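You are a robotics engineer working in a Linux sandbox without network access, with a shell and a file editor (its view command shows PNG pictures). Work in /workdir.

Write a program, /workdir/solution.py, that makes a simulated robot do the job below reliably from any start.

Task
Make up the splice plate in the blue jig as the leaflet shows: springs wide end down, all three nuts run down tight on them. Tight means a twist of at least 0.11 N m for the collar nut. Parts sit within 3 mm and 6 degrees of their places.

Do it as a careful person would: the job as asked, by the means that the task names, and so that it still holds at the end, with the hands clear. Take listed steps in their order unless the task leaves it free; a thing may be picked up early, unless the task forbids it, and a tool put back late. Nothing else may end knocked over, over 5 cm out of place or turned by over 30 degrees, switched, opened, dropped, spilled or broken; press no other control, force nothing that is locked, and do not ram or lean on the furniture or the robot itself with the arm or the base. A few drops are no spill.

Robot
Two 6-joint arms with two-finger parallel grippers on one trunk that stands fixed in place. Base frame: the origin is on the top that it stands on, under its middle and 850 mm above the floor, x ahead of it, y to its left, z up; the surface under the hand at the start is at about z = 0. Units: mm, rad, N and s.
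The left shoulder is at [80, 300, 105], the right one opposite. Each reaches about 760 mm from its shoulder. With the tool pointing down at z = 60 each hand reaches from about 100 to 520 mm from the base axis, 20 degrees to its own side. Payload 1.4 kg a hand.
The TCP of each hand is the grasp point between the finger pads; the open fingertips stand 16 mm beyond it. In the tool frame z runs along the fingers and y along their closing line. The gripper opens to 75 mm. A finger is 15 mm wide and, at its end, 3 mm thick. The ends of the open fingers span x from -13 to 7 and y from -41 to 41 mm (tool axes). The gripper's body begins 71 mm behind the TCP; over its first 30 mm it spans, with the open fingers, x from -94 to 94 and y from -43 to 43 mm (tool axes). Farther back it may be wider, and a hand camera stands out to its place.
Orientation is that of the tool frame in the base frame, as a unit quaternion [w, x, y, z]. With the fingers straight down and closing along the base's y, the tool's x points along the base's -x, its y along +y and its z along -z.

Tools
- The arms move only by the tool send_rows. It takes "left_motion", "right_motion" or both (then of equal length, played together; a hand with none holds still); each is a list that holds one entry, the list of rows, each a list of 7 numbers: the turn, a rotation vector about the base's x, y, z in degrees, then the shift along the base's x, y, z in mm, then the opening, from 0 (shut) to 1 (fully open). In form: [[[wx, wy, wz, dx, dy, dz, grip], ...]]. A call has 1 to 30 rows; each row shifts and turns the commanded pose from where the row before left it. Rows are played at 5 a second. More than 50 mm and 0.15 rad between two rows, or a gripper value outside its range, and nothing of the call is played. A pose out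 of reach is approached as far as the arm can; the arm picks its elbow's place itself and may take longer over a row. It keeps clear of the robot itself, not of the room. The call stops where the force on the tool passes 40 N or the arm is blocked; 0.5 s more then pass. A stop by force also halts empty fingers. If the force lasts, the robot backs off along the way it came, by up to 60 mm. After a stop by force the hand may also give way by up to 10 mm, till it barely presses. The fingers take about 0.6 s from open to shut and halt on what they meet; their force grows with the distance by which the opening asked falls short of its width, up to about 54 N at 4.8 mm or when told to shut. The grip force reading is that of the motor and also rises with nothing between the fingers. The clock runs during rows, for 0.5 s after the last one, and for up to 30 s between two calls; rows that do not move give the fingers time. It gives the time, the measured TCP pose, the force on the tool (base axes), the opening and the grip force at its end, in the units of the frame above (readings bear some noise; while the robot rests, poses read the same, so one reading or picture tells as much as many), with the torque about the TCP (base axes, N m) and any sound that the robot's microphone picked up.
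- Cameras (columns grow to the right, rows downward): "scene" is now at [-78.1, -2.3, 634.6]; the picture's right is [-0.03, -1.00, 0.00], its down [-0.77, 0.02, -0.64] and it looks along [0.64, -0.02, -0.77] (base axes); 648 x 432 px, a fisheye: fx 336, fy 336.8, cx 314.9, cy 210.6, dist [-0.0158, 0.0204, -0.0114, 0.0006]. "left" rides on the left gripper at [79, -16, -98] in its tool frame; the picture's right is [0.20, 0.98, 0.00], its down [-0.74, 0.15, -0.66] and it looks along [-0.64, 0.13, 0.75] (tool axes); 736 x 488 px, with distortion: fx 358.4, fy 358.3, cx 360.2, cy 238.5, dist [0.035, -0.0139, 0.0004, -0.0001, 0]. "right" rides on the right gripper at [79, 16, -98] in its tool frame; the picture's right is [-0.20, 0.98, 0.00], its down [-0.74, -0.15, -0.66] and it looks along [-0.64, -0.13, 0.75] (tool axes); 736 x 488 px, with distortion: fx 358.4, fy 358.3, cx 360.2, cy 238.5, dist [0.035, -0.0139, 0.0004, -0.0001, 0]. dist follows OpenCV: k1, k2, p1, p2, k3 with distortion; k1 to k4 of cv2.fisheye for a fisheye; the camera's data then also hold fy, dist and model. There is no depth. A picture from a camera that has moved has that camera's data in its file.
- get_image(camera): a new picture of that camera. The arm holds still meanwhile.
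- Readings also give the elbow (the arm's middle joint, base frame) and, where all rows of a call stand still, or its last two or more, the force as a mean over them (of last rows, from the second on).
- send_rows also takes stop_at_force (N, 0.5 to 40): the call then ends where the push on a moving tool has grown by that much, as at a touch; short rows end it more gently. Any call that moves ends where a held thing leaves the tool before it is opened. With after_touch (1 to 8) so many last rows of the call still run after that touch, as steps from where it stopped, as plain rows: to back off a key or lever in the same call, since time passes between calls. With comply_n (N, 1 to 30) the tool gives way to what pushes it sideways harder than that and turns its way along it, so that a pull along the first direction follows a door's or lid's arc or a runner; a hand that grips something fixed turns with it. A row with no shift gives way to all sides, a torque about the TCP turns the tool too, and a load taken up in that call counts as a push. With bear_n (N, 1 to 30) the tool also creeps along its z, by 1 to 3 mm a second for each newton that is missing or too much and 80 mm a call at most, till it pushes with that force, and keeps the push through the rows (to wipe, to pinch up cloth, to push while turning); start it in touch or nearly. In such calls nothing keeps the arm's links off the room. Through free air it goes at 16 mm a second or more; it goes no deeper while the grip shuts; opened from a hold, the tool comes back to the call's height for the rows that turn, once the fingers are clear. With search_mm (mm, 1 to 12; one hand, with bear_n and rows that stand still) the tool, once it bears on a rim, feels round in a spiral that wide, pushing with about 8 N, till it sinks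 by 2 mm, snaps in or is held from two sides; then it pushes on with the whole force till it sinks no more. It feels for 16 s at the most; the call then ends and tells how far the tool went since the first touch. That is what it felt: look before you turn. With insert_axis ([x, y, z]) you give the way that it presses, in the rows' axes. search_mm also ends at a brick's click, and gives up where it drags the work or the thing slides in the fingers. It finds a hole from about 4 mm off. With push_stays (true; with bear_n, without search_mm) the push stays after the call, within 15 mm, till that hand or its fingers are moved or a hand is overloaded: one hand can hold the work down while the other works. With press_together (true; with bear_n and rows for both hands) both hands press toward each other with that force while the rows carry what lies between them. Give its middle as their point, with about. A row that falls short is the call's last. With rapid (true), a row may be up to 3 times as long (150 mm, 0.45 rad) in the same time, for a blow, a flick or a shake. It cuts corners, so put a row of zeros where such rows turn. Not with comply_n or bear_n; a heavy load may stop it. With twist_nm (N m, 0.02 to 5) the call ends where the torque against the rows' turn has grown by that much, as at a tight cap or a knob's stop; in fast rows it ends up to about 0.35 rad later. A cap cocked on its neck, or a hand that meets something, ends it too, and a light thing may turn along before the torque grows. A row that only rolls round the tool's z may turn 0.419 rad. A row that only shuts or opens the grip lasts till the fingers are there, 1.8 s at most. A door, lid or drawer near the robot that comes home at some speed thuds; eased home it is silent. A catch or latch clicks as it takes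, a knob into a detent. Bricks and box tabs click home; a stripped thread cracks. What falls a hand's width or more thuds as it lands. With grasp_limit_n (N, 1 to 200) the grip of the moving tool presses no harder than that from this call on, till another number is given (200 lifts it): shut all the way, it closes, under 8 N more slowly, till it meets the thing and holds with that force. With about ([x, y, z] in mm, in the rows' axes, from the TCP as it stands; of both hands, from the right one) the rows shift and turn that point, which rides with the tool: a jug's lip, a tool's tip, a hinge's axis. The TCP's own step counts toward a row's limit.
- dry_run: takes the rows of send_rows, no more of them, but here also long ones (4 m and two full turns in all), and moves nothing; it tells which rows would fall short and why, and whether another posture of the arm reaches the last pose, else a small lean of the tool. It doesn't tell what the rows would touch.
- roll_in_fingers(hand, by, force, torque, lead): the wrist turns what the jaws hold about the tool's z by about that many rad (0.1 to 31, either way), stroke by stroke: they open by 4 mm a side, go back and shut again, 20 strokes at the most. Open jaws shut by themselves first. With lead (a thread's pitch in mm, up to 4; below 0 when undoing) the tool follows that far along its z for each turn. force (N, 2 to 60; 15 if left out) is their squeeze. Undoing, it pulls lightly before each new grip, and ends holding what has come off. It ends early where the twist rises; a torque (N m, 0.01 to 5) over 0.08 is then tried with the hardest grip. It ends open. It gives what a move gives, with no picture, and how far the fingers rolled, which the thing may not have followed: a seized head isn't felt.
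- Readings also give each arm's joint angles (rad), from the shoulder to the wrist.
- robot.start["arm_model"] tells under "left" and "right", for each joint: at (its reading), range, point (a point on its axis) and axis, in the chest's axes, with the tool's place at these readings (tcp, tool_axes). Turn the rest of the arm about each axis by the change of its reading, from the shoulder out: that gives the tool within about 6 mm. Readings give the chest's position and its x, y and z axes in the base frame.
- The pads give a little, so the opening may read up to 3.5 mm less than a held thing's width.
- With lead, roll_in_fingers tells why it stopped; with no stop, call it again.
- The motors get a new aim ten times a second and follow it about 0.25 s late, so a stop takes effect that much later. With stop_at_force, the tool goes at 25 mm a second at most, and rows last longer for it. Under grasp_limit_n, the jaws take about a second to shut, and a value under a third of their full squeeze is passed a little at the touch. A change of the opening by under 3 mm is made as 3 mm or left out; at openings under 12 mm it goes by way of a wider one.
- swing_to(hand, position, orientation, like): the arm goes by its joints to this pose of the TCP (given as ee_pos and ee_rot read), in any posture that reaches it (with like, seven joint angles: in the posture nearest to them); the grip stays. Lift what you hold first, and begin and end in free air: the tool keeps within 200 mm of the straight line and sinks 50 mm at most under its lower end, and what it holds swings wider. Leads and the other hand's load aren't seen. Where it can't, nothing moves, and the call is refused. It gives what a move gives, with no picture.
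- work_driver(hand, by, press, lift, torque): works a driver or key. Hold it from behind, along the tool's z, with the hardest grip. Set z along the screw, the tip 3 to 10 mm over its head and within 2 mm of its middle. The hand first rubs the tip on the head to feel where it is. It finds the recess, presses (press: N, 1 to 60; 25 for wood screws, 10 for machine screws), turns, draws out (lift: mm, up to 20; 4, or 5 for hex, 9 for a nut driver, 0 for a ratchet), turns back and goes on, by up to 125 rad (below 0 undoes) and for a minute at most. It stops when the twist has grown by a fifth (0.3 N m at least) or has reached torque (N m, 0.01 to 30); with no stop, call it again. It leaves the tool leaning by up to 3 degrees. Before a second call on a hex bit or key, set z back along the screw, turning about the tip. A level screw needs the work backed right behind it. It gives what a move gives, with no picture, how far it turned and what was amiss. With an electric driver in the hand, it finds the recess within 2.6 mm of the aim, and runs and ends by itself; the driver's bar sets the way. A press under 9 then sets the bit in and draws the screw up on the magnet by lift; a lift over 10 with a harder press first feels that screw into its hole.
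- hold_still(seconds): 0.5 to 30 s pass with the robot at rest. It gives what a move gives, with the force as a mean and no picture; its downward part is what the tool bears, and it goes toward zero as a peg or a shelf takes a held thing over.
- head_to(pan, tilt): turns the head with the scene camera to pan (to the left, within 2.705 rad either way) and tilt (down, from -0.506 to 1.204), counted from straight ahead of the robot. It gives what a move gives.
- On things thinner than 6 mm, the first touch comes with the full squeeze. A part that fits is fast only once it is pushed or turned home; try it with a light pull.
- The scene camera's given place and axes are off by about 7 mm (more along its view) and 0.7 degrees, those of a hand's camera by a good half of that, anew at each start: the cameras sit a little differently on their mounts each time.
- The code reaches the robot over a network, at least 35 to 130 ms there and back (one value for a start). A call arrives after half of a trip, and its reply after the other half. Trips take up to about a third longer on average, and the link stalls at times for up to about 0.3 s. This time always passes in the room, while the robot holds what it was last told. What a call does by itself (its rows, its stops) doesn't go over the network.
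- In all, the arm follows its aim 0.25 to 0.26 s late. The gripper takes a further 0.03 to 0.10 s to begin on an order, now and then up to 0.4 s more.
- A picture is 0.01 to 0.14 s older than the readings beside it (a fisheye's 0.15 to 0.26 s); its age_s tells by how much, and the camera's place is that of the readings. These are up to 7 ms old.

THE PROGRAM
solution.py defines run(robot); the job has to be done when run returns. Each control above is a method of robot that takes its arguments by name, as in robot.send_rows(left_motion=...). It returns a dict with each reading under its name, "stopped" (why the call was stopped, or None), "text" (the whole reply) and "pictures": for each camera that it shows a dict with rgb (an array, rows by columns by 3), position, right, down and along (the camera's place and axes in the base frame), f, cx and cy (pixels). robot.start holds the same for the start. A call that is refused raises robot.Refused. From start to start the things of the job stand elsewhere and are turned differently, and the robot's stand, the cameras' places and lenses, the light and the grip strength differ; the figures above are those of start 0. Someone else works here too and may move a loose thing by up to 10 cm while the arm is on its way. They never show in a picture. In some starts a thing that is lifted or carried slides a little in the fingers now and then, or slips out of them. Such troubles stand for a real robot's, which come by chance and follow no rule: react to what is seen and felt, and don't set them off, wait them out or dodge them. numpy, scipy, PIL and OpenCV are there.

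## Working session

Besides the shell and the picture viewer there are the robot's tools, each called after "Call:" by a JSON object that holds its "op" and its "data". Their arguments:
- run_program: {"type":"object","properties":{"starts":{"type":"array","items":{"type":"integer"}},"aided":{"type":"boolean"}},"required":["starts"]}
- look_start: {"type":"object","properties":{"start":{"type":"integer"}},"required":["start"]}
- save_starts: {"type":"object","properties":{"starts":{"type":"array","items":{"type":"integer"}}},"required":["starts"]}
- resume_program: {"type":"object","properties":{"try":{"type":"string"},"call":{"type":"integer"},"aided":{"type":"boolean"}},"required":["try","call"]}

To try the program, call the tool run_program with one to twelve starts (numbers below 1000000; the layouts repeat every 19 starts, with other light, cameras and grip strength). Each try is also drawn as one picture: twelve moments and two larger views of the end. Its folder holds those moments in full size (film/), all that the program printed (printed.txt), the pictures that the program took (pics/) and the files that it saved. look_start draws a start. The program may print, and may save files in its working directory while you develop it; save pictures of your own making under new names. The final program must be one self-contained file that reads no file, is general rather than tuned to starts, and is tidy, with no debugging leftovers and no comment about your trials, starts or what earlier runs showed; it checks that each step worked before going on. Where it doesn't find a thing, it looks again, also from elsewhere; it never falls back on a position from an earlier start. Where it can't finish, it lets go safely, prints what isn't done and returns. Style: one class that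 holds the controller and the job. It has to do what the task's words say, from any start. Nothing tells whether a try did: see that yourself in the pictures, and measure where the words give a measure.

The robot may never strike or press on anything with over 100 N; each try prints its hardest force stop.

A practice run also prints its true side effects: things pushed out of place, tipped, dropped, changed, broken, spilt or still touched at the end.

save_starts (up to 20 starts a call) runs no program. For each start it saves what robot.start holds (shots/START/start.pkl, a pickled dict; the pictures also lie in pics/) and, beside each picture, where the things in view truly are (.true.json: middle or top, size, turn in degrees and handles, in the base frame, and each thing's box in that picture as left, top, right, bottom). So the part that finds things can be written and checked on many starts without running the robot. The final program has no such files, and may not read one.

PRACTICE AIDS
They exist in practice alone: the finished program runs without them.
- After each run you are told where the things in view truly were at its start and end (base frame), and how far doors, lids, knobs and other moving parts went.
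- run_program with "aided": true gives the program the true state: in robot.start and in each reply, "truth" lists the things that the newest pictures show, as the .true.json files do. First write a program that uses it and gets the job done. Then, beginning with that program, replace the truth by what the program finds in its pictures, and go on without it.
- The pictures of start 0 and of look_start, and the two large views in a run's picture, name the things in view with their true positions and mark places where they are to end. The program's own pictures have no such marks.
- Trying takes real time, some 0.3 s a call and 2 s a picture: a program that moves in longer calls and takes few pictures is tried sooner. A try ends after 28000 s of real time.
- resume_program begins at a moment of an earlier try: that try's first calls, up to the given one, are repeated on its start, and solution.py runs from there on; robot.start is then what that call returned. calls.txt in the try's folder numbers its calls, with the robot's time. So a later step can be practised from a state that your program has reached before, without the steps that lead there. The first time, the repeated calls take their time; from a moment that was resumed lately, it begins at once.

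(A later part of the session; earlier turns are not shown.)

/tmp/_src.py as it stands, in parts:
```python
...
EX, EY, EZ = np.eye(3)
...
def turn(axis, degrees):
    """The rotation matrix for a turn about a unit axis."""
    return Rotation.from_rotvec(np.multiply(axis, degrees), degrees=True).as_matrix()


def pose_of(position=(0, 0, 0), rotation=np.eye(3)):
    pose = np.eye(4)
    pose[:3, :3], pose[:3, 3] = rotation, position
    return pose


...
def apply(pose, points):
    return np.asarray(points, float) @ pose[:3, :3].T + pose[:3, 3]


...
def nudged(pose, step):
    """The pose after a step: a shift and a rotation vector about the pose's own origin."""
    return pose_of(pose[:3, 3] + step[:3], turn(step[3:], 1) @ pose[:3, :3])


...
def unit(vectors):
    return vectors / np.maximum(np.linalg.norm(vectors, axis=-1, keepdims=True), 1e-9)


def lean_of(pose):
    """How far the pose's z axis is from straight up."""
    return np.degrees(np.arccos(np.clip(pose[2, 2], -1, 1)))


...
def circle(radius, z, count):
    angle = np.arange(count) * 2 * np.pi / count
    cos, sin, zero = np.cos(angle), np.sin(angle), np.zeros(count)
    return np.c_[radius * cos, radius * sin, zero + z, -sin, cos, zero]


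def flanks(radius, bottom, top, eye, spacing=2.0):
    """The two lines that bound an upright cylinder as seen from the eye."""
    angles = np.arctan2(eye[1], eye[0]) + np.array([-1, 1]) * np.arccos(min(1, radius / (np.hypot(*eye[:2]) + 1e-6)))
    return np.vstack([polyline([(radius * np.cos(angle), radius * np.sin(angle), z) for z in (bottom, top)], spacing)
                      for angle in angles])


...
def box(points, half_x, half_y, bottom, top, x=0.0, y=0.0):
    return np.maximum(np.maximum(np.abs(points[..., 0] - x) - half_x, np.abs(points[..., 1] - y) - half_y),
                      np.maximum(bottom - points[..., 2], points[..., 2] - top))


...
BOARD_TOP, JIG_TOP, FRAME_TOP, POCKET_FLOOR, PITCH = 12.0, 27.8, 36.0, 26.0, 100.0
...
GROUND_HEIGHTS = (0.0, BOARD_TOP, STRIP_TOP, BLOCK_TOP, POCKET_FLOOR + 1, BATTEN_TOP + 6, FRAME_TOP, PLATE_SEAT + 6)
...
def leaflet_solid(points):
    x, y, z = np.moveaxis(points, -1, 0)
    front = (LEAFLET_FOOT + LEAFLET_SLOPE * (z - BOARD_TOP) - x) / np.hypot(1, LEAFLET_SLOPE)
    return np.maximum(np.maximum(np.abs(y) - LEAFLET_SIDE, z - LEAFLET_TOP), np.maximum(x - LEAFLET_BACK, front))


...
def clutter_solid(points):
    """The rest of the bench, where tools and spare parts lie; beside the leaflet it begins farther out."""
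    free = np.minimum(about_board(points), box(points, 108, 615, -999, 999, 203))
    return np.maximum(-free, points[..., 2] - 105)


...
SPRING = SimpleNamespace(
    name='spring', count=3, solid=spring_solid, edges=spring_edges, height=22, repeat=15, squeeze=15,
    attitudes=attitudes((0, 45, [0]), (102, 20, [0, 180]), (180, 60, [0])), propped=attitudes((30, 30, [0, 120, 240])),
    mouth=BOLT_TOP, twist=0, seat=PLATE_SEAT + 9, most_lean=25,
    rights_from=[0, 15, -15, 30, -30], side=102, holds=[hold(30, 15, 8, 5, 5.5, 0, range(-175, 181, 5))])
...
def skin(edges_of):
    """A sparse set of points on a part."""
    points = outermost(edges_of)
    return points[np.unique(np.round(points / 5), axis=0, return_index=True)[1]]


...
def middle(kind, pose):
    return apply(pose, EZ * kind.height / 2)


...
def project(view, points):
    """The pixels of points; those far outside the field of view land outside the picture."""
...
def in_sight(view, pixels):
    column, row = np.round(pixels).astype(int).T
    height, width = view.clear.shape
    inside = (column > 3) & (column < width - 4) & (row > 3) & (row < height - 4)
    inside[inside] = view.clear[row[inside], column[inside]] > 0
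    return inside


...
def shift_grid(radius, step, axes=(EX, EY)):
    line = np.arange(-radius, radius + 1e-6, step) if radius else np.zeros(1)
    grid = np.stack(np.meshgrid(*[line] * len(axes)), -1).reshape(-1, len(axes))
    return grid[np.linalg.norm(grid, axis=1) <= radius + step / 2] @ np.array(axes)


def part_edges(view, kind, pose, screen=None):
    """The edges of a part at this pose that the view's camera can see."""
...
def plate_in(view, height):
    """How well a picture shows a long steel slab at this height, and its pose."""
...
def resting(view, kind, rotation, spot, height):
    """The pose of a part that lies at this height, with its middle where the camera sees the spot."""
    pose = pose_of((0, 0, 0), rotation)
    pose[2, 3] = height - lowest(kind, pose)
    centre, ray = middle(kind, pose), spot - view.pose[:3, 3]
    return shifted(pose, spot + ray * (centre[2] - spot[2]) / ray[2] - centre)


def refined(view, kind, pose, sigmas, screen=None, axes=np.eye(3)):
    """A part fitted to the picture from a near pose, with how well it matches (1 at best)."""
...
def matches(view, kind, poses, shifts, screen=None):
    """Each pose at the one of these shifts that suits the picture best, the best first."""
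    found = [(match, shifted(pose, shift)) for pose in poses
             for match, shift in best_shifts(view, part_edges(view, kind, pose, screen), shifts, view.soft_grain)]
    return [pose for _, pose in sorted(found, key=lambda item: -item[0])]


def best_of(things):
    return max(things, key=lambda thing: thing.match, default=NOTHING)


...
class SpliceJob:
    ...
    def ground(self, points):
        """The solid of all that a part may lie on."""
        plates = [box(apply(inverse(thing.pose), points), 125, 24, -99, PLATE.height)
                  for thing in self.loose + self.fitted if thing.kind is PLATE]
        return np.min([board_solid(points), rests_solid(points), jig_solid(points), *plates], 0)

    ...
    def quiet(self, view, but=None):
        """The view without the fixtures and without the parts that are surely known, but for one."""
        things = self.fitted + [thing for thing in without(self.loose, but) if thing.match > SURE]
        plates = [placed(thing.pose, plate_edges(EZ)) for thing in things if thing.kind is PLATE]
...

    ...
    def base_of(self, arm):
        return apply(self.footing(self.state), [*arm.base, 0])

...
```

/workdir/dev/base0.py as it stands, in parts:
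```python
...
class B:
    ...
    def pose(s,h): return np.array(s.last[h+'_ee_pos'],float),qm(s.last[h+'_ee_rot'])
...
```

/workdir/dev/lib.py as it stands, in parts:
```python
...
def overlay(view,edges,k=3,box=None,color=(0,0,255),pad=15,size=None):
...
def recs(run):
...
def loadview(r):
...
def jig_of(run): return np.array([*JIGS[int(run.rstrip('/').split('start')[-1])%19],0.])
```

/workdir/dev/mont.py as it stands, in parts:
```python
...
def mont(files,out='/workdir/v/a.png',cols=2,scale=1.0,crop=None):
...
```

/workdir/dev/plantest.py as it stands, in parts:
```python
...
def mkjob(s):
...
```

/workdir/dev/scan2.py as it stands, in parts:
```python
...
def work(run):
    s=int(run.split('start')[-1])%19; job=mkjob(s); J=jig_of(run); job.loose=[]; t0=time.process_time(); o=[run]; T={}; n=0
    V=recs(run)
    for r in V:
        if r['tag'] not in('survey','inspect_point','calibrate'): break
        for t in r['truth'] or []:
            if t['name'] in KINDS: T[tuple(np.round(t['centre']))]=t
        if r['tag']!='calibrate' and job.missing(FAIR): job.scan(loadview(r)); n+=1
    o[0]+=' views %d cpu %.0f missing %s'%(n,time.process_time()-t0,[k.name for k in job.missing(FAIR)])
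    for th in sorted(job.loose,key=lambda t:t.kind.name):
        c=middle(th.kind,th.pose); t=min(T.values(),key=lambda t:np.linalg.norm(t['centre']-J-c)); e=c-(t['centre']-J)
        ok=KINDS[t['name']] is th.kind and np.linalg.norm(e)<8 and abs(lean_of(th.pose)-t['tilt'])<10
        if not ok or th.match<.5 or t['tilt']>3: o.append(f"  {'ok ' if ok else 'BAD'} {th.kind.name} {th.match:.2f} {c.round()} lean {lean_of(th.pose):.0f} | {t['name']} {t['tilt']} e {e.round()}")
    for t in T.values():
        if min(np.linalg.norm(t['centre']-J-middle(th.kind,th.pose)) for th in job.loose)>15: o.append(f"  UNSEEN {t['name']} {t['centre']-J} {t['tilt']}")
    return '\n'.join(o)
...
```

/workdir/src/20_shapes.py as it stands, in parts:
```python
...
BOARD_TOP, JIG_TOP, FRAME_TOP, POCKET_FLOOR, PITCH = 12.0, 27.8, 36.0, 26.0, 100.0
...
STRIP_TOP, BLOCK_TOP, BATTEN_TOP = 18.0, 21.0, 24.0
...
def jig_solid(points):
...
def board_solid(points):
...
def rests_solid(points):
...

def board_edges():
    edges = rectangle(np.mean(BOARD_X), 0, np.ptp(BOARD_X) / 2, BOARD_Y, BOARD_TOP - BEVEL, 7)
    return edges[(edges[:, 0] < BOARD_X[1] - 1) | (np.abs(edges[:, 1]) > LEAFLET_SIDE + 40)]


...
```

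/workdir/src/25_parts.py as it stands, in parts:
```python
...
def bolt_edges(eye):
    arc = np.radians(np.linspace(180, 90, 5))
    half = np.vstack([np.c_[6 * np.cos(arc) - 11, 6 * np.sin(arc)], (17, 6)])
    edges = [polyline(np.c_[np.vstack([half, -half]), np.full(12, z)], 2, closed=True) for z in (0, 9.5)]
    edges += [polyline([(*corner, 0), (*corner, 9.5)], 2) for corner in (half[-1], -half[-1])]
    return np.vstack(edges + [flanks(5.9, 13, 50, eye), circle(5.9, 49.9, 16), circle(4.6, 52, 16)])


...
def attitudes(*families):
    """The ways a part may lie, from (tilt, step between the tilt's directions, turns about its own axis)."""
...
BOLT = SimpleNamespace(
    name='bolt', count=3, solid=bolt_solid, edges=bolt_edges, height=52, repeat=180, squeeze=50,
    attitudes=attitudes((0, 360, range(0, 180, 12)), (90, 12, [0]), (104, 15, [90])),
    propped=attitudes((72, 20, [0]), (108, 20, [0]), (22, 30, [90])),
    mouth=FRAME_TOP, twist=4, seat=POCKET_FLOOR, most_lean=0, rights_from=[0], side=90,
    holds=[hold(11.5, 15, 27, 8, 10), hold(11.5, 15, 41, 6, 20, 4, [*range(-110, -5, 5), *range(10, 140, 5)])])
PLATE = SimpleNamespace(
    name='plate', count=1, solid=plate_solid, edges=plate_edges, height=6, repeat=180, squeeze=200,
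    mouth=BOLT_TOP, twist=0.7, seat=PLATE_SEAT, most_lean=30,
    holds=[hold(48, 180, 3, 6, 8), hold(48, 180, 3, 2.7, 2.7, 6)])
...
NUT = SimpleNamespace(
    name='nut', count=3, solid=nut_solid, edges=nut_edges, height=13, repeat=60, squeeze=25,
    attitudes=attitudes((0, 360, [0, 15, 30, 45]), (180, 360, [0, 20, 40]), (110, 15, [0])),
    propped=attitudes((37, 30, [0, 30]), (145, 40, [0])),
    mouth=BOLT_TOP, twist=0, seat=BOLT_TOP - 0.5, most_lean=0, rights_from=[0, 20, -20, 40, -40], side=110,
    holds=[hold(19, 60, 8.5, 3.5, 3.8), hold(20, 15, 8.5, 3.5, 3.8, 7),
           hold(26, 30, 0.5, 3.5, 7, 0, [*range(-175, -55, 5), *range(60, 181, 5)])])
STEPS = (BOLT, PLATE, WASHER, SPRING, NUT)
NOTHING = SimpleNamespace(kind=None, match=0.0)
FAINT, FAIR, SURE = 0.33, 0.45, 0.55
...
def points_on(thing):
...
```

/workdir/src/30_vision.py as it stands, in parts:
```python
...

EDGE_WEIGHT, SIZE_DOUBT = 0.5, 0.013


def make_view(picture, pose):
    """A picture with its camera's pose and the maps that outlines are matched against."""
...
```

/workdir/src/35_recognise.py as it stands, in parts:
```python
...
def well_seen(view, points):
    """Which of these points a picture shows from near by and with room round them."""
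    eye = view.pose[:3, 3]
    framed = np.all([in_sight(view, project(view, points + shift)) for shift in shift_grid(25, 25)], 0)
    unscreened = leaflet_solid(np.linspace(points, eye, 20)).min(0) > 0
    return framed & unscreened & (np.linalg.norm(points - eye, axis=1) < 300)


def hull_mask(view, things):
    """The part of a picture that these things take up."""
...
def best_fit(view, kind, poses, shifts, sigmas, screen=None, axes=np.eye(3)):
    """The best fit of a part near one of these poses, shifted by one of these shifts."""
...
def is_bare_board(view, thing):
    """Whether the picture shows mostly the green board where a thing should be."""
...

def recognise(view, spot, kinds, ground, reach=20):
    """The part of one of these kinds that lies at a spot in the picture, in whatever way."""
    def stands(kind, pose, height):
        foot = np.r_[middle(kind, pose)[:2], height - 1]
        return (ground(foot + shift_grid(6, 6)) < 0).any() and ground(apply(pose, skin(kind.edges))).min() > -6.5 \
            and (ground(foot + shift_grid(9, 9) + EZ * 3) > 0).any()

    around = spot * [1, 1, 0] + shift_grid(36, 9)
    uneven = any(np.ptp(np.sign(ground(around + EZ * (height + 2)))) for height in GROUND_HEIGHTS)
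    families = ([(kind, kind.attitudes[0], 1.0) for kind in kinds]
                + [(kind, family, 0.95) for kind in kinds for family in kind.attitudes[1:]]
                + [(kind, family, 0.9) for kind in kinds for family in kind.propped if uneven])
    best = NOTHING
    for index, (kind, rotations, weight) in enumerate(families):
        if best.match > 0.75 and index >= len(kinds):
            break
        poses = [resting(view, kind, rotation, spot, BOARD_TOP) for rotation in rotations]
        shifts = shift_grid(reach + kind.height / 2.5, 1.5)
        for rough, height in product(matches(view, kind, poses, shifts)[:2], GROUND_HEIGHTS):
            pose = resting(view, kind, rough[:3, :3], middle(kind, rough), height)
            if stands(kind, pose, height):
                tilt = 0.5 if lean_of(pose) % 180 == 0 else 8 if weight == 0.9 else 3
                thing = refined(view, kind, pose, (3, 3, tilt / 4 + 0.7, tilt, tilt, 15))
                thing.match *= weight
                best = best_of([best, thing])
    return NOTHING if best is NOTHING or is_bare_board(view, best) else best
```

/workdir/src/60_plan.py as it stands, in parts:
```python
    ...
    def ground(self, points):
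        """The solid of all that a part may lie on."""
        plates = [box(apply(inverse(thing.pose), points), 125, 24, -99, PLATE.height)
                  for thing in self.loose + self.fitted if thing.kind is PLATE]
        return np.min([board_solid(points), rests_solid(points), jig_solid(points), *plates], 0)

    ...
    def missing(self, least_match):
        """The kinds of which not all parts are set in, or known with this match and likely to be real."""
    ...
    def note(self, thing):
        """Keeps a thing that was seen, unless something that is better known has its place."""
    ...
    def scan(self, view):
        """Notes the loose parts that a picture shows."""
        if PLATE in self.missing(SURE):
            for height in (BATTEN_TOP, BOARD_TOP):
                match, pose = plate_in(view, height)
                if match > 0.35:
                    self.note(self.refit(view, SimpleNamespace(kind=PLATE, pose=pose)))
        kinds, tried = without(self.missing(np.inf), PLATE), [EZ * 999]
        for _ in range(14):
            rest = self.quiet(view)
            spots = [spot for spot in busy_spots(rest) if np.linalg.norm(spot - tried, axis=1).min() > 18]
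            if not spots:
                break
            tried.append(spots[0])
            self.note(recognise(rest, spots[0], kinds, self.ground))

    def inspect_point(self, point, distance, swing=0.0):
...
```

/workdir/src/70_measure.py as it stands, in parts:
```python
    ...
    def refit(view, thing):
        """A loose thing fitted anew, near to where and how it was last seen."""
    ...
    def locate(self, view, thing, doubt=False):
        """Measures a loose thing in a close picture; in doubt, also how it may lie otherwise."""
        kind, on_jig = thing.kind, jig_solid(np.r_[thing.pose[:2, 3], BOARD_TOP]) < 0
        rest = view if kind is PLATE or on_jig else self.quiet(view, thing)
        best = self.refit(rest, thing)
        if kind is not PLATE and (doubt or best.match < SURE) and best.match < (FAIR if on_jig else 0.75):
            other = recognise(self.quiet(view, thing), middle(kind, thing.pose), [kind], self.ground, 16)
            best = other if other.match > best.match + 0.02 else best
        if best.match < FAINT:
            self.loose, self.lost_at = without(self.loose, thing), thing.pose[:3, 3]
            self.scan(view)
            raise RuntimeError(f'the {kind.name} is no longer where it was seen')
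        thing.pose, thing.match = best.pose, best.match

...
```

View /workdir/v/a.png

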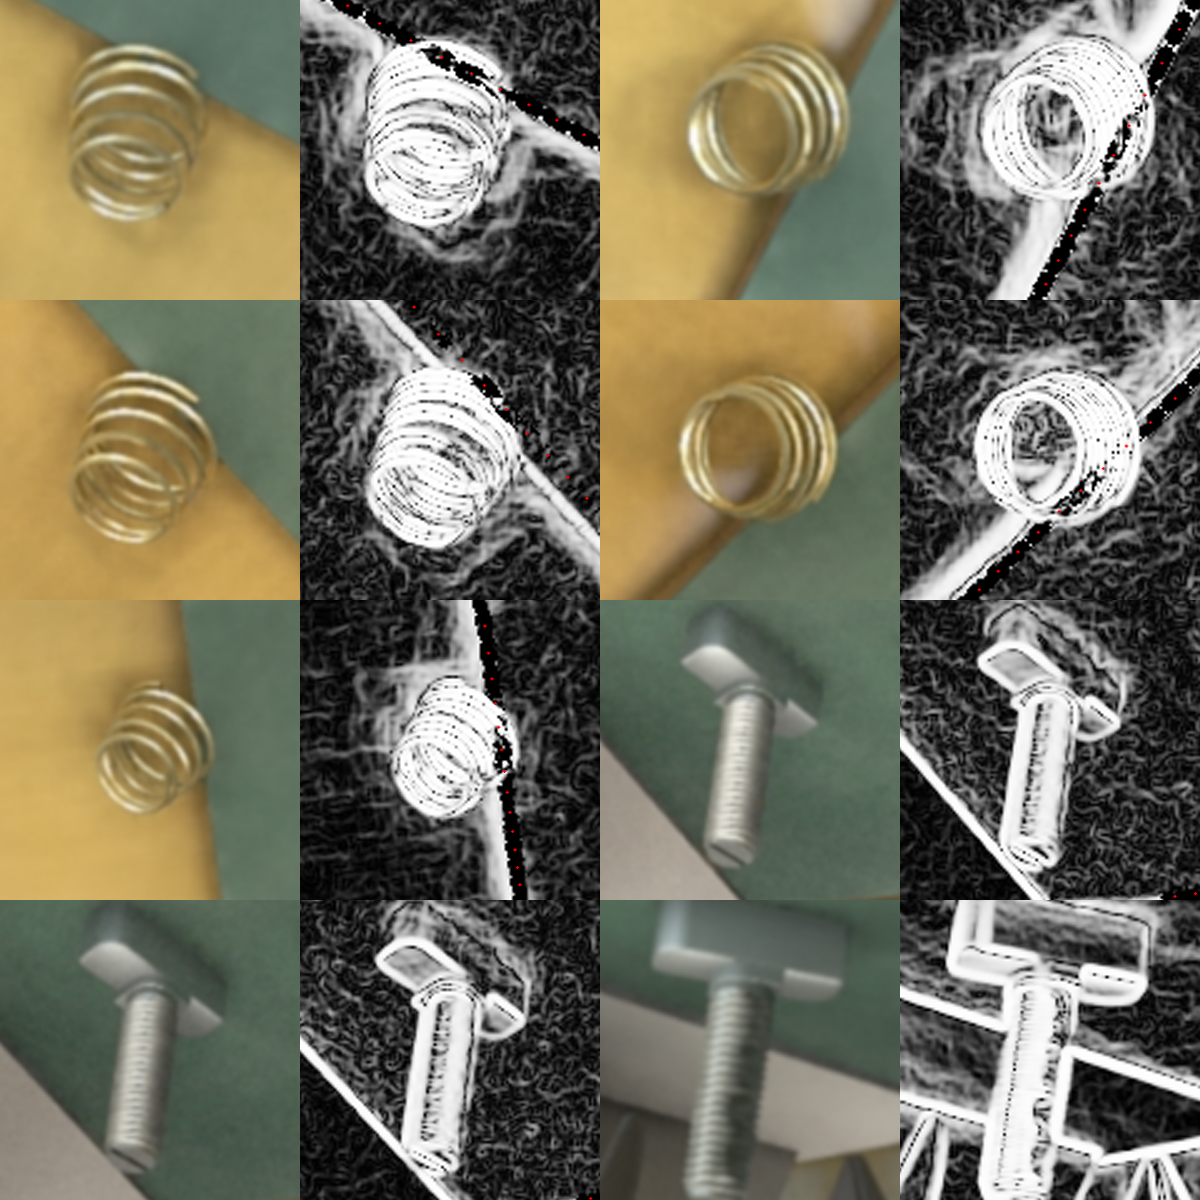

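```bash
cd /workdir/dev; export OMP_NUM_THREADS=1 OPENBLAS_NUM_THREADS=1
cat > t.py <<'EOF'
from plantest import *
ims=[]
for run,n,c in (('009_start1',44,(115,-439,17)),('009_start1',46,(115,-439,17)),('009_start18',44,(74,-438,17)),('009_start18',46,(74,-438,17)),('013_start35',42,(100,-439,17))):
    run='/workdir/runs/'+run; s=int(run.split('start')[-1])%19; job=mkjob(s); job.loose=[]; J=jig_of(run)
    V={r['n']:r for r in recs(run)}
    v=loadview(V[n]); q=job.quiet(v); c=np.array(c,float)
    for name,vv in (('raw',v),('quiet',q)):
        P=[pose_of(c-R[:,2]*11,R) for R in [turn(EZ,d)@turn(EX,28)@turn(EZ,o) for d in (-20,-10,0,10,20) for o in range(0,360,30)]]
        F=[refined(vv,SPRING,p,(3,3,2.7,8,8,15)) for p in matches(vv,SPRING,P,shift_grid(9,1))[:12]]; b=best_of(F)
        print(run[-11:],n,name,np.round([f.match for f in F],2),middle(SPRING,b.pose)-c,b.pose[:3,2],lean_of(b.pose))
    ims.append(overlay(v,part_edges(v,SPRING,b.pose),size=300,pad=8)[:300,:300])
mont(ims,cols=5)
EOF
python t.py
```

```text
/009_start1 44 raw [0.56 0.63 0.6  0.52 0.56 0.55 0.65 0.55 0.6  0.62 0.52 0.54] [-3.97 -0.84 -0.51] [ 0.01 -0.42  0.91] 24.926116764210818
/009_start1 44 quiet [0.54 0.53 0.53 0.61 0.6  0.49 0.57 0.62 0.61 0.62 0.56 0.52] [-3.97 -0.84 -0.51] [ 0.01 -0.42  0.91] 24.926116764210818
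/009_start1 46 raw [0.65 0.59 0.59 0.58 0.62 0.55 0.69 0.67 0.68 0.66 0.68 0.7 ] [-5.43 -0.14 -0.16] [-0.02 -0.44  0.9 ] 26.4015067077241
/009_start1 46 quiet [0.63 0.67 0.66 0.69 0.68 0.66 0.68 0.58 0.66 0.56 0.67 0.53] [-5.43 -0.14 -0.16] [-0.02 -0.44  0.9 ] 26.4015067077241
009_start18 44 raw [0.59 0.6  0.6  0.56 0.58 0.56 0.6  0.54 0.57 0.6  0.56 0.58] [ 0.69 -4.49  0.44] [-0.02 -0.46  0.89] 27.374828361753107
009_start18 44 quiet [0.59 0.59 0.58 0.58 0.55 0.55 0.59 0.56 0.53 0.58 0.54 0.55] [ 0.99 -4.98 -0.23] [-0.02 -0.47  0.89] 27.748014746541326
009_start18 46 raw [0.76 0.74 0.75 0.7  0.75 0.76 0.71 0.72 0.68 0.71 0.67 0.69] [ 0.65 -0.12 -0.33] [-0.08 -0.46  0.88] 27.797917052179283
009_start18 46 quiet [0.76 0.74 0.75 0.71 0.74 0.76 0.73 0.71 0.68 0.71 0.69 0.67] [ 0.65 -0.12 -0.33] [-0.08 -0.46  0.88] 27.797917052179283
013_start35 42 raw [0.68 0.66 0.65 0.68 0.68 0.65 0.63 0.68 0.67 0.66 0.69 0.67] [ 2.02 -0.39 -0.49] [-0.   -0.46  0.89] 27.676957995359697
013_start35 42 quiet [0.59 0.6  0.6  0.59 0.62 0.62 0.62 0.59 0.63 0.62 0.63 0.57] [ 1.93 -0.37 -0.44] [-0.01 -0.46  0.89] 27.436002508804812
```

View /workdir/v/a.png

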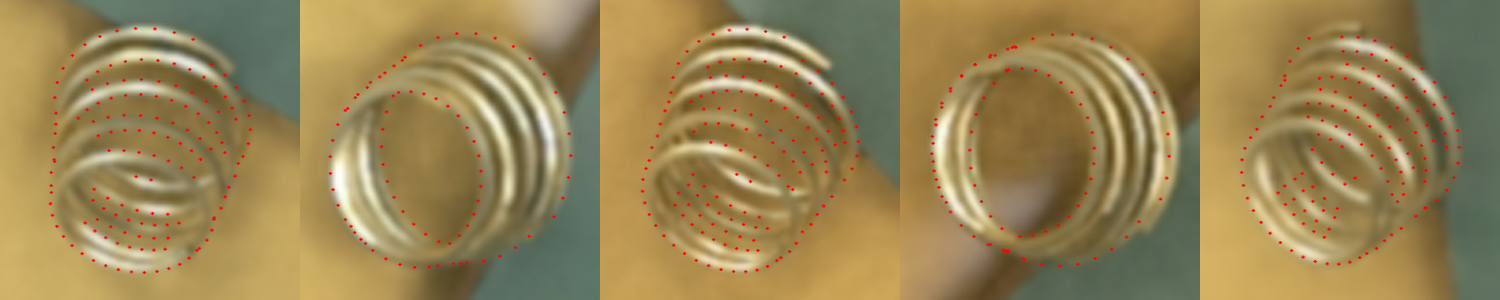

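```bash
cd /workdir/dev; export OMP_NUM_THREADS=1 OPENBLAS_NUM_THREADS=1
cat > t.py <<'EOF'
from plantest import *
for run,n,c in (('009_start1',44,(115,-439,17)),('009_start1',46,(115,-439,17)),('009_start18',44,(74,-438,17)),('013_start35',42,(100,-439,17))):
    run='/workdir/runs/'+run; s=int(run.split('start')[-1])%19; job=mkjob(s); job.loose=[]; J=jig_of(run)
    V={r['n']:r for r in recs(run)}
    v=loadview(V[n]); q=job.quiet(v); c=np.array(c,float); print(run,n); kind=SPRING
    for h in (12,0):
        P=[resting(q,kind,R,c,h) for R in SPRING.propped[0]]
        for rough in matches(q,kind,P,shift_grid(28,1.5))[:4]:
            pose=resting(q,kind,rough[:3,:3],middle(kind,rough),0); th=refined(q,kind,pose,(3,3,2.7,8,8,15))
            print('  ',h,rough[:3,2],middle(kind,pose)-c,'pen %.1f'%job.ground(apply(pose,skin(kind.edges))).min(),'-> %.2f'%th.match,th.pose[:3,2])
EOF
python t.py
```

```text
/workdir/runs/009_start1 44
   12 [-0.25  0.43  0.87] [-2.6  -1.19 -0.33] pen 0.0 -> 0.50 [-0.25  0.43  0.87]
   12 [ 0.   -0.5   0.87] [-4.24 -1.13 -0.19] pen 0.0 -> 0.51 [-0.02 -0.43  0.9 ]
   12 [-0.25  0.43  0.87] [-5.84 -1.13 -0.19] pen 0.0 -> 0.41 [-0.26  0.4   0.88]
   12 [ 0.25 -0.43  0.87] [-4.21  0.42 -0.33] pen -1.0 -> 0.48 [ 0.2  -0.49  0.85]
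   0 [ 0.   -0.5   0.87] [-3.96 -2.57 -0.19] pen 0.0 -> 0.55 [ 0.   -0.44  0.9 ]
   0 [ 0.   -0.5   0.87] [-3.93 -1.12 -0.33] pen 0.0 -> 0.51 [ 0.03 -0.49  0.87]
   0 [-0.25  0.43  0.87] [-5.43 -1.12 -0.33] pen 0.0 -> 0.36 [-0.24  0.44  0.87]
   0 [ 0.   -0.5   0.87] [-3.89  0.32 -0.52] pen 0.0 -> 0.44 [-0.03 -0.5   0.87]
/workdir/runs/009_start1 46
   12 [-0.43 -0.25  0.87] [-0.95 -2.61 -0.33] pen -0.4 -> 0.53 [-0.41 -0.23  0.88]
   12 [-0.43 -0.25  0.87] [-4.21  0.57 -0.19] pen -0.9 -> 0.47 [-0.43 -0.26  0.87]
   12 [-0.25 -0.43  0.87] [-4.16  0.59 -0.33] pen -1.8 -> 0.54 [-0.22 -0.43  0.87]
   12 [ 0.   -0.5   0.87] [-7.37 -1.01 -0.33] pen 0.0 -> 0.43 [-0.   -0.45  0.89]
   0 [ 0.   -0.5   0.87] [-5.38  0.56 -0.33] pen 0.0 -> 0.66 [-0.02 -0.45  0.89]
   0 [ 0.   -0.5   0.87] [-5.31  0.59 -0.52] pen 0.0 -> 0.67 [ 0.   -0.43  0.9 ]
   0 [ 0.25 -0.43  0.87] [-6.93 -0.97 -0.19] pen -0.8 -> 0.55 [ 0.24 -0.42  0.87]
   0 [ 0.25 -0.43  0.87] [-6.88 -0.94 -0.33] pen -1.0 -> 0.54 [ 0.24 -0.42  0.87]
/workdir/runs/009_start18 44
   12 [-0.25  0.43  0.87] [-0.97 -2.76 -0.33] pen 0.0 -> 0.34 [-0.25  0.43  0.87]
   12 [ 0.   -0.5   0.87] [ 2.24 -4.37 -0.33] pen 0.0 -> 0.56 [-0.04 -0.49  0.87]
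   12 [ 0.   -0.5   0.87] [ 0.69 -4.42 -0.52] pen 0.0 -> 0.41 [ 0.03 -0.51  0.86]
   12 [-0.25  0.43  0.87] [-0.91 -2.81 -0.52] pen 0.0 -> 0.37 [-0.25  0.4   0.88]
   0 [ 0.   -0.5   0.87] [ 2.06 -5.55 -0.19] pen 0.0 -> 0.57 [ 0.   -0.52  0.85]
   0 [ 0.   -0.5   0.87] [ 0.6  -5.59 -0.33] pen 0.0 -> 0.59 [-0.03 -0.47  0.88]
   0 [ 0.   -0.5   0.87] [ 0.66 -5.64 -0.52] pen 0.0 -> 0.48 [ 0.01 -0.52  0.85]
   0 [ 0.25 -0.43  0.87] [ 0.6  -5.59 -0.33] pen 0.0 -> 0.49 [ 0.23 -0.42  0.88]
/workdir/runs/013_start35 42
   12 [ 0.   -0.5   0.87] [ 2.22 -1.07 -0.19] pen 0.0 -> 0.62 [ 0.   -0.47  0.88]
   12 [ 0.   -0.5   0.87] [ 0.72 -1.09 -0.33] pen 0.0 -> 0.40 [-0.02 -0.55  0.84]
   12 [ 0.   -0.5   0.87] [ 0.82 -1.1  -0.52] pen 0.0 -> 0.61 [ 0.01 -0.46  0.89]
   12 [ 0.25 -0.43  0.87] [ 0.63 -1.07 -0.19] pen -0.8 -> 0.48 [ 0.2  -0.44  0.87]
   0 [ 0.   -0.5   0.87] [ 2.11 -1.02 -0.19] pen 0.0 -> 0.62 [ 0.   -0.47  0.88]
   0 [ 0.   -0.5   0.87] [ 2.19 -1.03 -0.33] pen 0.0 -> 0.59 [ 0.   -0.47  0.88]
   0 [ 0.   -0.5   0.87] [ 2.3  -1.05 -0.52] pen 0.0 -> 0.55 [ 0.08 -0.53  0.84]
   0 [ 0.25 -0.43  0.87] [ 0.61 -1.02 -0.19] pen -0.8 -> 0.48 [ 0.21 -0.46  0.87]
```

```bash
cd /workdir && python - <<'EOF'
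def sub(path, old, new, count=1):
    s = open(path).read()
    assert s.count(old) >= 1, (path, old[:60])
    open(path, 'w').write(s.replace(old, new, count))
sub('src/25_parts.py', '''    return np.vstack(edges + [flanks(5.9, 13, 50, eye), circle(5.9, 49.9, 16), circle(4.6, 52, 16)])
''', '''    brim = circle(5.9, 49.9, 16)
    brim = brim[brim[:, :2] @ unit(eye - EZ * 50)[:2] < 2]
    return np.vstack(edges + [flanks(5.9, 13, 50, eye), brim, circle(4.6, 52, 16)])
''')
p = 'src/35_recognise.py'
s = open(p).read(); a = s.index('def recognise(')
open(p, 'w').write(s[:a] + '''def can_rest(kind, pose, height, ground):
    """Whether the ground has this height under a part, and leaves room for it."""
    foot = np.r_[middle(kind, pose)[:2], height - 1]
    return ((ground(foot + shift_grid(6, 6)) < 0).any() and (ground(foot + shift_grid(9, 9) + EZ * 3) > 0).any()
            and ground(apply(pose, skin(kind.edges))).min() > -6.5)


def fits_on(view, kind, roughs, heights, ground, weight):
    """A part fitted from rough poses, set on each of the heights where it can rest; its match is weighted."""
    for rough, height in product(roughs, heights):
        pose = resting(view, kind, rough[:3, :3], middle(kind, rough), height)
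        if can_rest(kind, pose, height, ground):
            tilt = 0.5 if lean_of(pose) % 180 == 0 else 8 if weight == PROPPED else 3
            thing = refined(view, kind, pose, (3, 3, tilt / 4 + 0.7, tilt, tilt, 15))
            thing.match, thing.weight, thing.rough, thing.height = thing.match * weight, weight, rough, height
            yield thing


def polished(view, thing, ground):
    """A fitted part after a finer search round it."""
    kind, owns = thing.kind, (0, 90, 180, 270) if thing.kind is SPRING else (0, 30) if thing.kind is NUT else [0]
    poses = [resting(view, kind, turn(EZ, yaw) @ thing.rough[:3, :3] @ turn(EZ, own), middle(kind, thing.pose),
                     thing.height) for yaw, own in product((-30, -15, -6, 0, 6, 15, 30), owns)]
    roughs = matches(view, kind, poses, shift_grid(6, 0.8))[:3]
    return best_of([thing, *fits_on(view, kind, roughs, [thing.height], ground, thing.weight)])


def recognise(view, spot, kinds, ground, reach=20):
    """The part of one of these kinds that lies at a spot in the picture, in whatever way."""
    around = spot * [1, 1, 0] + shift_grid(36, 9)
    uneven = any(np.ptp(np.sign(ground(around + EZ * (height + 2)))) for height in GROUND_HEIGHTS)
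    families = ([(kind, kind.attitudes[0], 1.0) for kind in kinds]
                + [(kind, family, FALLEN) for kind in kinds for family in kind.attitudes[1:]]
                + [(kind, family, PROPPED) for kind in kinds for family in kind.propped if uneven])
    found = []
    for kind, rotations, weight in families:
        if weight == 1 or best_of(found).match < 0.72:
            poses = [resting(view, kind, rotation, spot, BOARD_TOP) for rotation in rotations]
            roughs = matches(view, kind, poses, shift_grid(reach + kind.height / 2.5, 1.5))[:2]
            found.append(best_of(fits_on(view, kind, roughs, GROUND_HEIGHTS, ground, weight)))
    least = max(0.2, best_of(found).match - 0.2)
    found = sorted((thing for thing in found if thing.match > least), key=lambda thing: -thing.match)[:5]
    found = [polished(view, thing, ground) for thing in found if not is_bare_board(view, thing)]
    # Of fits that match about as well, the one that accounts for more of the picture's edges is right.
    strong = np.clip((np.linalg.norm(view.grain, axis=2) - 0.45) / 0.3, 0, 1) * view.clear
    covered = [strong[hull_mask(view, [thing]) > 0].sum() + 1 for thing in found]
    merits = [thing.match + 0.3 * cover / max(covered) for thing, cover in zip(found, covered)]
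    return found[np.argmax(merits)] if found else NOTHING
''')
sub('src/30_vision.py', "EDGE_WEIGHT, SIZE_DOUBT = 0.5, 0.013\n", "EDGE_WEIGHT, SIZE_DOUBT = 0.5, 0.013\n# The weights of a match for a part that does not stand upright.\nFALLEN, PROPPED = 0.95, 0.92\n")
EOF
cd dev; export OMP_NUM_THREADS=1 OPENBLAS_NUM_THREADS=1; time python rec.py
```

```text
bolt 67 / 67 match 10/50% [0.48 0.59]
bolt* 8 / 9 match 10/50% [0.45 0.54]
nut 27 / 28 match 10/50% [0.71 0.77]
nut* 3 / 4 match 10/50% [0.51 0.66]
spring 34 / 35 match 10/50% [0.76 0.84]
spring* 8 / 8 match 10/50% [0.5  0.56]
washer 31 / 31 match 10/50% [0.58 0.71]
   /009_start5 46 d297 spring [  70. -320.   23.] t0 -> spring 0.65 [  76. -327.   23.] t0
   013_start27 37 d306 nut [ 117. -269.   19.] t0 -> spring 0.55 [  74. -258.   23.] t0
   013_start30 50 d207 bolt [164. 478.   6.] t90 -> bolt 0.42 [164. 475.  14.] t84
   013_start37 44 d303 nut [ 219. -460.    7.] t180 -> nut 0.59 [ 225. -463.   10.] t108
real	2m28.660s
user	4m29.197s
sys	0m0.869s
```

```bash
cd /workdir && python - <<'EOF'
def sub(path, old, new, count=1):
    s = open(path).read()
    assert s.count(old) >= 1, (path, old[:60])
    open(path, 'w').write(s.replace(old, new, count))
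p = 'src/35_recognise.py'
sub(p, '''            thing.match, thing.weight, thing.rough, thing.height = thing.match * weight, weight, rough, height
            yield thing
''', '''            thing.pose = resting(view, kind, thing.pose[:3, :3], middle(kind, thing.pose), height)
            thing.match, thing.weight, thing.rough, thing.height = thing.match * weight, weight, rough, height
            points = points_on(thing)
            if weight != PROPPED or ground(points[points[:, 2] > height + 6]).min(initial=99) < 5.5:
                yield thing
''')
s = open(p).read()
s += '''

def find_plate(view, ground):
    """The plate where it lies level in a picture; ground is the solid of the fixtures."""
    found = []
    for height in (BATTEN_TOP, STRIP_TOP, BOARD_TOP, FRAME_TOP):
        match, pose = plate_in(view, height)
        if match > 0.35:
            poses = [nudged(pose, np.r_[0, 0, 0, 0, 0, yaw]) for yaw in (-3, 0, 3)]
            plate = best_fit(view, PLATE, poses, shift_grid(13, 1), (3, 3, 1, 0.7, 0.7, 15))
            if plate.kind and abs(ground(apply(plate.pose, PLATE_UNDERSIDE)).min()) < 3:
                found.append(plate)
    return best_of(found)
'''
open(p, 'w').write(s)
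sub('src/25_parts.py', "STEPS = (BOLT", "PLATE_UNDERSIDE = np.array(list(product(range(-120, 121, 4), range(-20, 21, 5), [0])))\nSTEPS = (BOLT")
sub('src/20_shapes.py', "def board_edges():", '''def fixtures_solid(points):
    return np.min([board_solid(points), rests_solid(points), jig_solid(points)], 0)


def board_edges():''')
sub(p, '''def find_plate(view, ground):
    """The plate where it lies level in a picture; ground is the solid of the fixtures."""''', '''def find_plate(view):
    """The plate where it lies level in a picture."""''')
sub(p, "abs(ground(apply(plate.pose", "abs(fixtures_solid(apply(plate.pose")
p = 'src/60_plan.py'
sub(p, "np.min([board_solid(points), rests_solid(points), jig_solid(points), *plates], 0)", "np.min([fixtures_solid(points), *plates], 0)")
sub(p, '''        if PLATE in self.missing(SURE):
            for height in (BATTEN_TOP, BOARD_TOP):
                match, pose = plate_in(view, height)
                if match > 0.35:
                    self.note(self.refit(view, SimpleNamespace(kind=PLATE, pose=pose)))
''', '''        if PLATE in self.missing(0.7):
            self.note(find_plate(view))
''')
p = 'src/70_measure.py'
sub(p, '''        if kind is not PLATE and (doubt or best.match < SURE) and best.match < (FAIR if on_jig else 0.75):
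            other = recognise(self.quiet(view, thing), middle(kind, thing.pose), [kind], self.ground, 16)
            best = other if other.match > best.match + 0.02 else best
''', '''        if (doubt or best.match < SURE) and best.match < (FAIR if on_jig else 0.75):
            other = (find_plate(view) if kind is PLATE else
                     recognise(self.quiet(view, thing), middle(kind, thing.pose), [kind], self.ground, 16))
            best = other if other.match > best.match - 0.04 * doubt else best
''')
EOF
cd dev; export OMP_NUM_THREADS=1 OPENBLAS_NUM_THREADS=1; sed -i "s/if r\['tag'\] not in('survey','inspect_point','calibrate'): break/if r['tag'] not in('survey','inspect_point','calibrate','cal'): break/; s/if r\['tag'\]!='calibrate' and/if r['tag'][:3]!='cal' and/" scan2.py; time python scan2.py 009 013 | sed 's#/workdir/runs/##'
```

```text
009_start1 views 9 cpu 50 missing []
  ok  bolt 0.50 [189. 452.   7.] lean 92 | bare bolt 90 e [1. 0. 1.]
  BAD spring 0.47 [ 119. -442.   14.] lean 102 | cone spring 27 e [ 4. -3. -3.]
009_start11 views 8 cpu 63 missing []
  BAD bolt 0.38 [-41. 211.  22.] lean 101 | bare bolt 0 e [ 28. -10. -16.]
  ok  bolt 0.64 [164. 479.   6.] lean 90 | bare bolt 90 e [-0.  1.  0.]
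  BAD bolt 0.33 [ 104. -179.   18.] lean 91 | collar nut 0 e [36. 22. -1.]
  ok  nut 0.65 [ 122. -460.    6.] lean 178 | collar nut 180 e [-1. -0. -1.]
  BAD spring 0.35 [ -19. -262.   35.] lean 29 | dished washer 0 e [-19.  -7.  12.]
009_start13 views 0 cpu 0 missing ['bolt', 'plate', 'washer', 'spring', 'nut']
009_start18 views 9 cpu 70 missing ['bolt']
  ok  bolt 0.41 [-88. 201.  38.] lean 1 | bare bolt 0 e [-0.  3.  0.]
  ok  bolt 0.34 [146. 233.  38.] lean 0 | bare bolt 0 e [ 2. -2.  0.]
  ok  nut 0.67 [ 217. -465.    6.] lean 180 | collar nut 180 e [-2. -5. -1.]
  BAD spring 0.37 [272. 198.  24.] lean 178 | bare bolt 0 e [128. -37. -14.]
  ok  spring 0.53 [  75. -442.   16.] lean 28 | cone spring 29 e [ 1. -4. -1.]
009_start5 views 7 cpu 48 missing []
  BAD bolt 0.35 [ 102. -180.   18.] lean 89 | cone spring 0 e [38. 87. -5.]
  BAD washer 0.42 [308. 290.   8.] lean 23 | bare bolt 0 e [147. -37. -30.]
009_start8 views 9 cpu 81 missing []
  BAD bolt 0.34 [-161.  151.    7.] lean 88 | splice plate 0 e [-161. -142.  -20.]
  BAD bolt 0.33 [-161. -370.    8.] lean 87 | dished washer 0 e [-161.   15.  -15.]
  ok  nut 0.63 [ 140. -442.   13.] lean 35 | collar nut 36 e [ 2. -7. -0.]
  BAD washer 0.50 [   2. -390.   24.] lean 14 | dished washer 0 e [ 2. -5.  1.]
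013_start19 views 8 cpu 44 missing []
  ok  bolt 0.46 [-55. 231.  38.] lean 1 | bare bolt 0 e [1. 1. 0.]
  BAD bolt 0.46 [-54. 343.  25.] lean 103 | bare bolt 0 e [ 20.  29. -13.]
  BAD bolt 0.36 [272. 175.  24.] lean 105 | splice plate 0 e [ 272. -118.   -3.]
013_start20 views 8 cpu 47 missing []
  ok  bolt 0.57 [188. 452.   7.] lean 92 | bare bolt 90 e [0. 0. 1.]
  BAD bolt 0.37 [283. 174.  25.] lean 101 | bare bolt 0 e [106. -86. -13.]
  ok  spring 0.54 [ 117. -441.   16.] lean 28 | cone spring 27 e [ 2. -2. -1.]
013_start24 views 8 cpu 45 missing []
  BAD bolt 0.51 [206. 358.  25.] lean 104 | bare bolt 0 e [ 45.  31. -13.]
  BAD bolt 0.38 [ 31. 377.  43.] lean 25 | splice plate 0 e [31. 84. 16.]
  ok  bolt 0.45 [163. 328.  38.] lean 0 | bare bolt 0 e [2. 1. 0.]
  BAD bolt 0.42 [244. 206.  38.] lean 2 | bare bolt 0 e [  83. -121.    0.]
013_start27 views 10 cpu 53 missing ['washer']
  BAD bolt 0.45 [-141.  223.   13.] lean 104 | splice plate 0 e [-141.  -70.  -14.]
  ok  nut 0.55 [ 140. -436.   13.] lean 34 | collar nut 36 e [ 2. -1. -0.]
  ok  washer 0.44 [   1. -322.   23.] lean 0 | dished washer 0 e [ 1. -2. -0.]
  ok  washer 0.47 [   0. -257.   23.] lean 0 | dished washer 0 e [ 0. -2. -0.]
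  UNSEEN dished washer [   0. -385.   23.] 0
013_start30 views 12 cpu 37 missing ['bolt']
  ok  bolt 0.41 [-68. 222.  38.] lean 0 | bare bolt 0 e [1. 1. 0.]
  ok  bolt 0.50 [164. 480.   6.] lean 91 | bare bolt 90 e [0. 2. 0.]
  ok  nut 0.65 [ 123. -461.    6.] lean 178 | collar nut 180 e [ 0. -1. -1.]
013_start32 views 8 cpu 58 missing []
  BAD bolt 0.38 [-170.  367.   12.] lean 104 | bare bolt 0 e [-107.   24.  -26.]
  BAD bolt 0.36 [-138.  344.   12.] lean 104 | bare bolt 0 e [-75.   1. -26.]
  ok  bolt 0.57 [163. 466.   7.] lean 89 | bare bolt 90 e [1. 0. 1.]
  BAD bolt 0.40 [ 108. -179.   19.] lean 87 | collar nut 0 e [-9. 64.  0.]
  BAD bolt 0.41 [ 115. -202.   25.] lean 103 | collar nut 0 e [-2. 41.  6.]
013_start35 views 9 cpu 31 missing []
  ok  nut 0.50 [ 214. -434.   13.] lean 40 | collar nut 40 e [ 1. -0.  0.]
  ok  spring 0.57 [ 102. -440.   17.] lean 28 | cone spring 28 e [ 2. -1. -0.]
013_start37 views 10 cpu 41 missing ['spring']
  BAD bolt 0.45 [231. 205.  24.] lean 104 | bare bolt 0 e [ 87. -30. -14.]
  BAD bolt 0.40 [-12.   7.  36.] lean 91 | bare bolt 0 e [-78.  48.  -2.]
  ok  nut 0.59 [ 220. -460.    6.] lean 179 | collar nut 180 e [ 1. -0. -1.]
  ok  spring 0.44 [  77. -439.   15.] lean 26 | cone spring 29 e [ 3. -1. -2.]
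real	5m49.454s
user	11m6.672s
sys	0m1.480s
```

```bash
cd /workdir && python - <<'EOF'
def sub(path, old, new, count=1):
    s = open(path).read()
    assert s.count(old) >= 1, (path, old[:60])
    open(path, 'w').write(s.replace(old, new, count))
p = 'src/60_plan.py'
sub(p, '''        """The solid of all that a part may lie on."""
''', '''        """The solid of all that a part may lie on or against."""
''')
sub(p, '''        return np.min([fixtures_solid(points), *plates], 0)
''', '''        feet = [box(points - self.base_of(arm), 42, 105, -99, 99) for arm in self.arms]
        return np.min([fixtures_solid(points), leaflet_solid(points), clutter_solid(points), *plates, *feet], 0)
''')
sub(p, '''            self.note(recognise(rest, spots[0], kinds, self.ground))
''', '''            thing = recognise(rest, spots[0], kinds, self.ground)
            if thing.kind and in_sight(view, project(view, points_on(thing))).mean() > 0.93:
                self.note(thing)
''')
p = 'src/35_recognise.py'
sub(p, '''    framed = np.all([in_sight(view, project(view, points + shift)) for shift in shift_grid(25, 25)], 0)
''', '''    framed = np.all([in_sight(view, project(view, points + shift)) for shift in [*shift_grid(25, 25), EZ * 45]], 0)
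''')
sub(p, '''            if weight != PROPPED or ground(points[points[:, 2] > height + 6]).min(initial=99) < 5.5:
                yield thing
''', '''            propped = ground(points[points[:, 2] > height + 6]).min(initial=99) < 5.5
            if ground(points).min() > -6.5 and (propped or weight != PROPPED):
                yield thing
''')
EOF
cd dev; export OMP_NUM_THREADS=1 OPENBLAS_NUM_THREADS=1; time python scan2.py 009 013 | sed 's#/workdir/runs/##'
```

```text
009_start1 views 9 cpu 53 missing []
  ok  bolt 0.50 [189. 452.   7.] lean 92 | bare bolt 90 e [1. 0. 1.]
  BAD spring 0.47 [ 119. -442.   14.] lean 102 | cone spring 27 e [ 4. -3. -3.]
009_start11 views 9 cpu 69 missing ['washer']
  BAD bolt 0.38 [-41. 211.  22.] lean 101 | bare bolt 0 e [ 28. -10. -16.]
  ok  bolt 0.64 [164. 479.   6.] lean 90 | bare bolt 90 e [-0.  1.  0.]
  ok  nut 0.65 [ 122. -460.    6.] lean 178 | collar nut 180 e [-1. -0. -1.]
  UNSEEN dished washer [   0. -255.   23.] 0
009_start13 views 0 cpu 0 missing ['bolt', 'plate', 'washer', 'spring', 'nut']
009_start18 views 9 cpu 73 missing ['bolt']
  ok  nut 0.67 [ 217. -465.    6.] lean 180 | collar nut 180 e [-2. -5. -1.]
  ok  spring 0.53 [  75. -442.   16.] lean 28 | cone spring 29 e [ 1. -4. -1.]
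  UNSEEN bare bolt [144. 235.  38.] 0
  UNSEEN bare bolt [-88. 198.  38.] 0
009_start5 views 7 cpu 52 missing []
009_start8 views 9 cpu 76 missing ['washer']
  ok  nut 0.51 [ 140. -441.   13.] lean 35 | collar nut 36 e [ 2. -6. -0.]
  UNSEEN dished washer [   0. -385.   23.] 0
013_start19 views 8 cpu 40 missing []
  ok  bolt 0.46 [-55. 231.  38.] lean 1 | bare bolt 0 e [1. 1. 0.]
013_start20 views 10 cpu 43 missing ['bolt', 'washer', 'nut']
  ok  bolt 0.57 [188. 452.   7.] lean 92 | bare bolt 90 e [0. 0. 1.]
  ok  spring 0.54 [ 117. -441.   16.] lean 28 | cone spring 27 e [ 2. -2. -1.]
  UNSEEN dished washer [   0. -255.   23.] 0
  UNSEEN bare bolt [177. 260.  38.] 0
  UNSEEN collar nut [ 210. -352.   19.] 0
013_start24 views 8 cpu 43 missing []
  BAD bolt 0.38 [ 31. 377.  43.] lean 25 | splice plate 0 e [31. 84. 16.]
  ok  bolt 0.45 [163. 328.  38.] lean 0 | bare bolt 0 e [2. 1. 0.]
013_start27 views 10 cpu 51 missing ['washer']
  ok  nut 0.55 [ 140. -436.   13.] lean 34 | collar nut 36 e [ 2. -1. -0.]
  ok  washer 0.44 [   1. -322.   23.] lean 0 | dished washer 0 e [ 1. -2. -0.]
  ok  washer 0.47 [   0. -257.   23.] lean 0 | dished washer 0 e [ 0. -2. -0.]
  UNSEEN dished washer [   0. -385.   23.] 0
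013_start30 views 12 cpu 38 missing ['bolt']
  ok  bolt 0.41 [-68. 222.  38.] lean 0 | bare bolt 0 e [1. 1. 0.]
  ok  bolt 0.50 [164. 480.   6.] lean 91 | bare bolt 90 e [0. 2. 0.]
  ok  nut 0.65 [ 123. -461.    6.] lean 178 | collar nut 180 e [ 0. -1. -1.]
013_start32 views 10 cpu 63 missing ['nut']
  ok  bolt 0.57 [163. 466.   7.] lean 89 | bare bolt 90 e [1. 0. 1.]
  UNSEEN collar nut [ 177. -320.   19.] 0
013_start35 views 9 cpu 35 missing ['bolt']
  ok  nut 0.50 [ 214. -434.   13.] lean 40 | collar nut 40 e [ 1. -0.  0.]
  ok  spring 0.57 [ 102. -440.   17.] lean 28 | cone spring 28 e [ 2. -1. -0.]
  UNSEEN bare bolt [165. 251.  38.] 0
013_start37 views 10 cpu 41 missing ['spring']
  ok  nut 0.59 [ 220. -460.    6.] lean 179 | collar nut 180 e [ 1. -0. -1.]
  ok  spring 0.44 [  77. -439.   15.] lean 26 | cone spring 29 e [ 3. -1. -2.]
real	5m58.530s
user	11m17.054s
sys	0m1.583s
```

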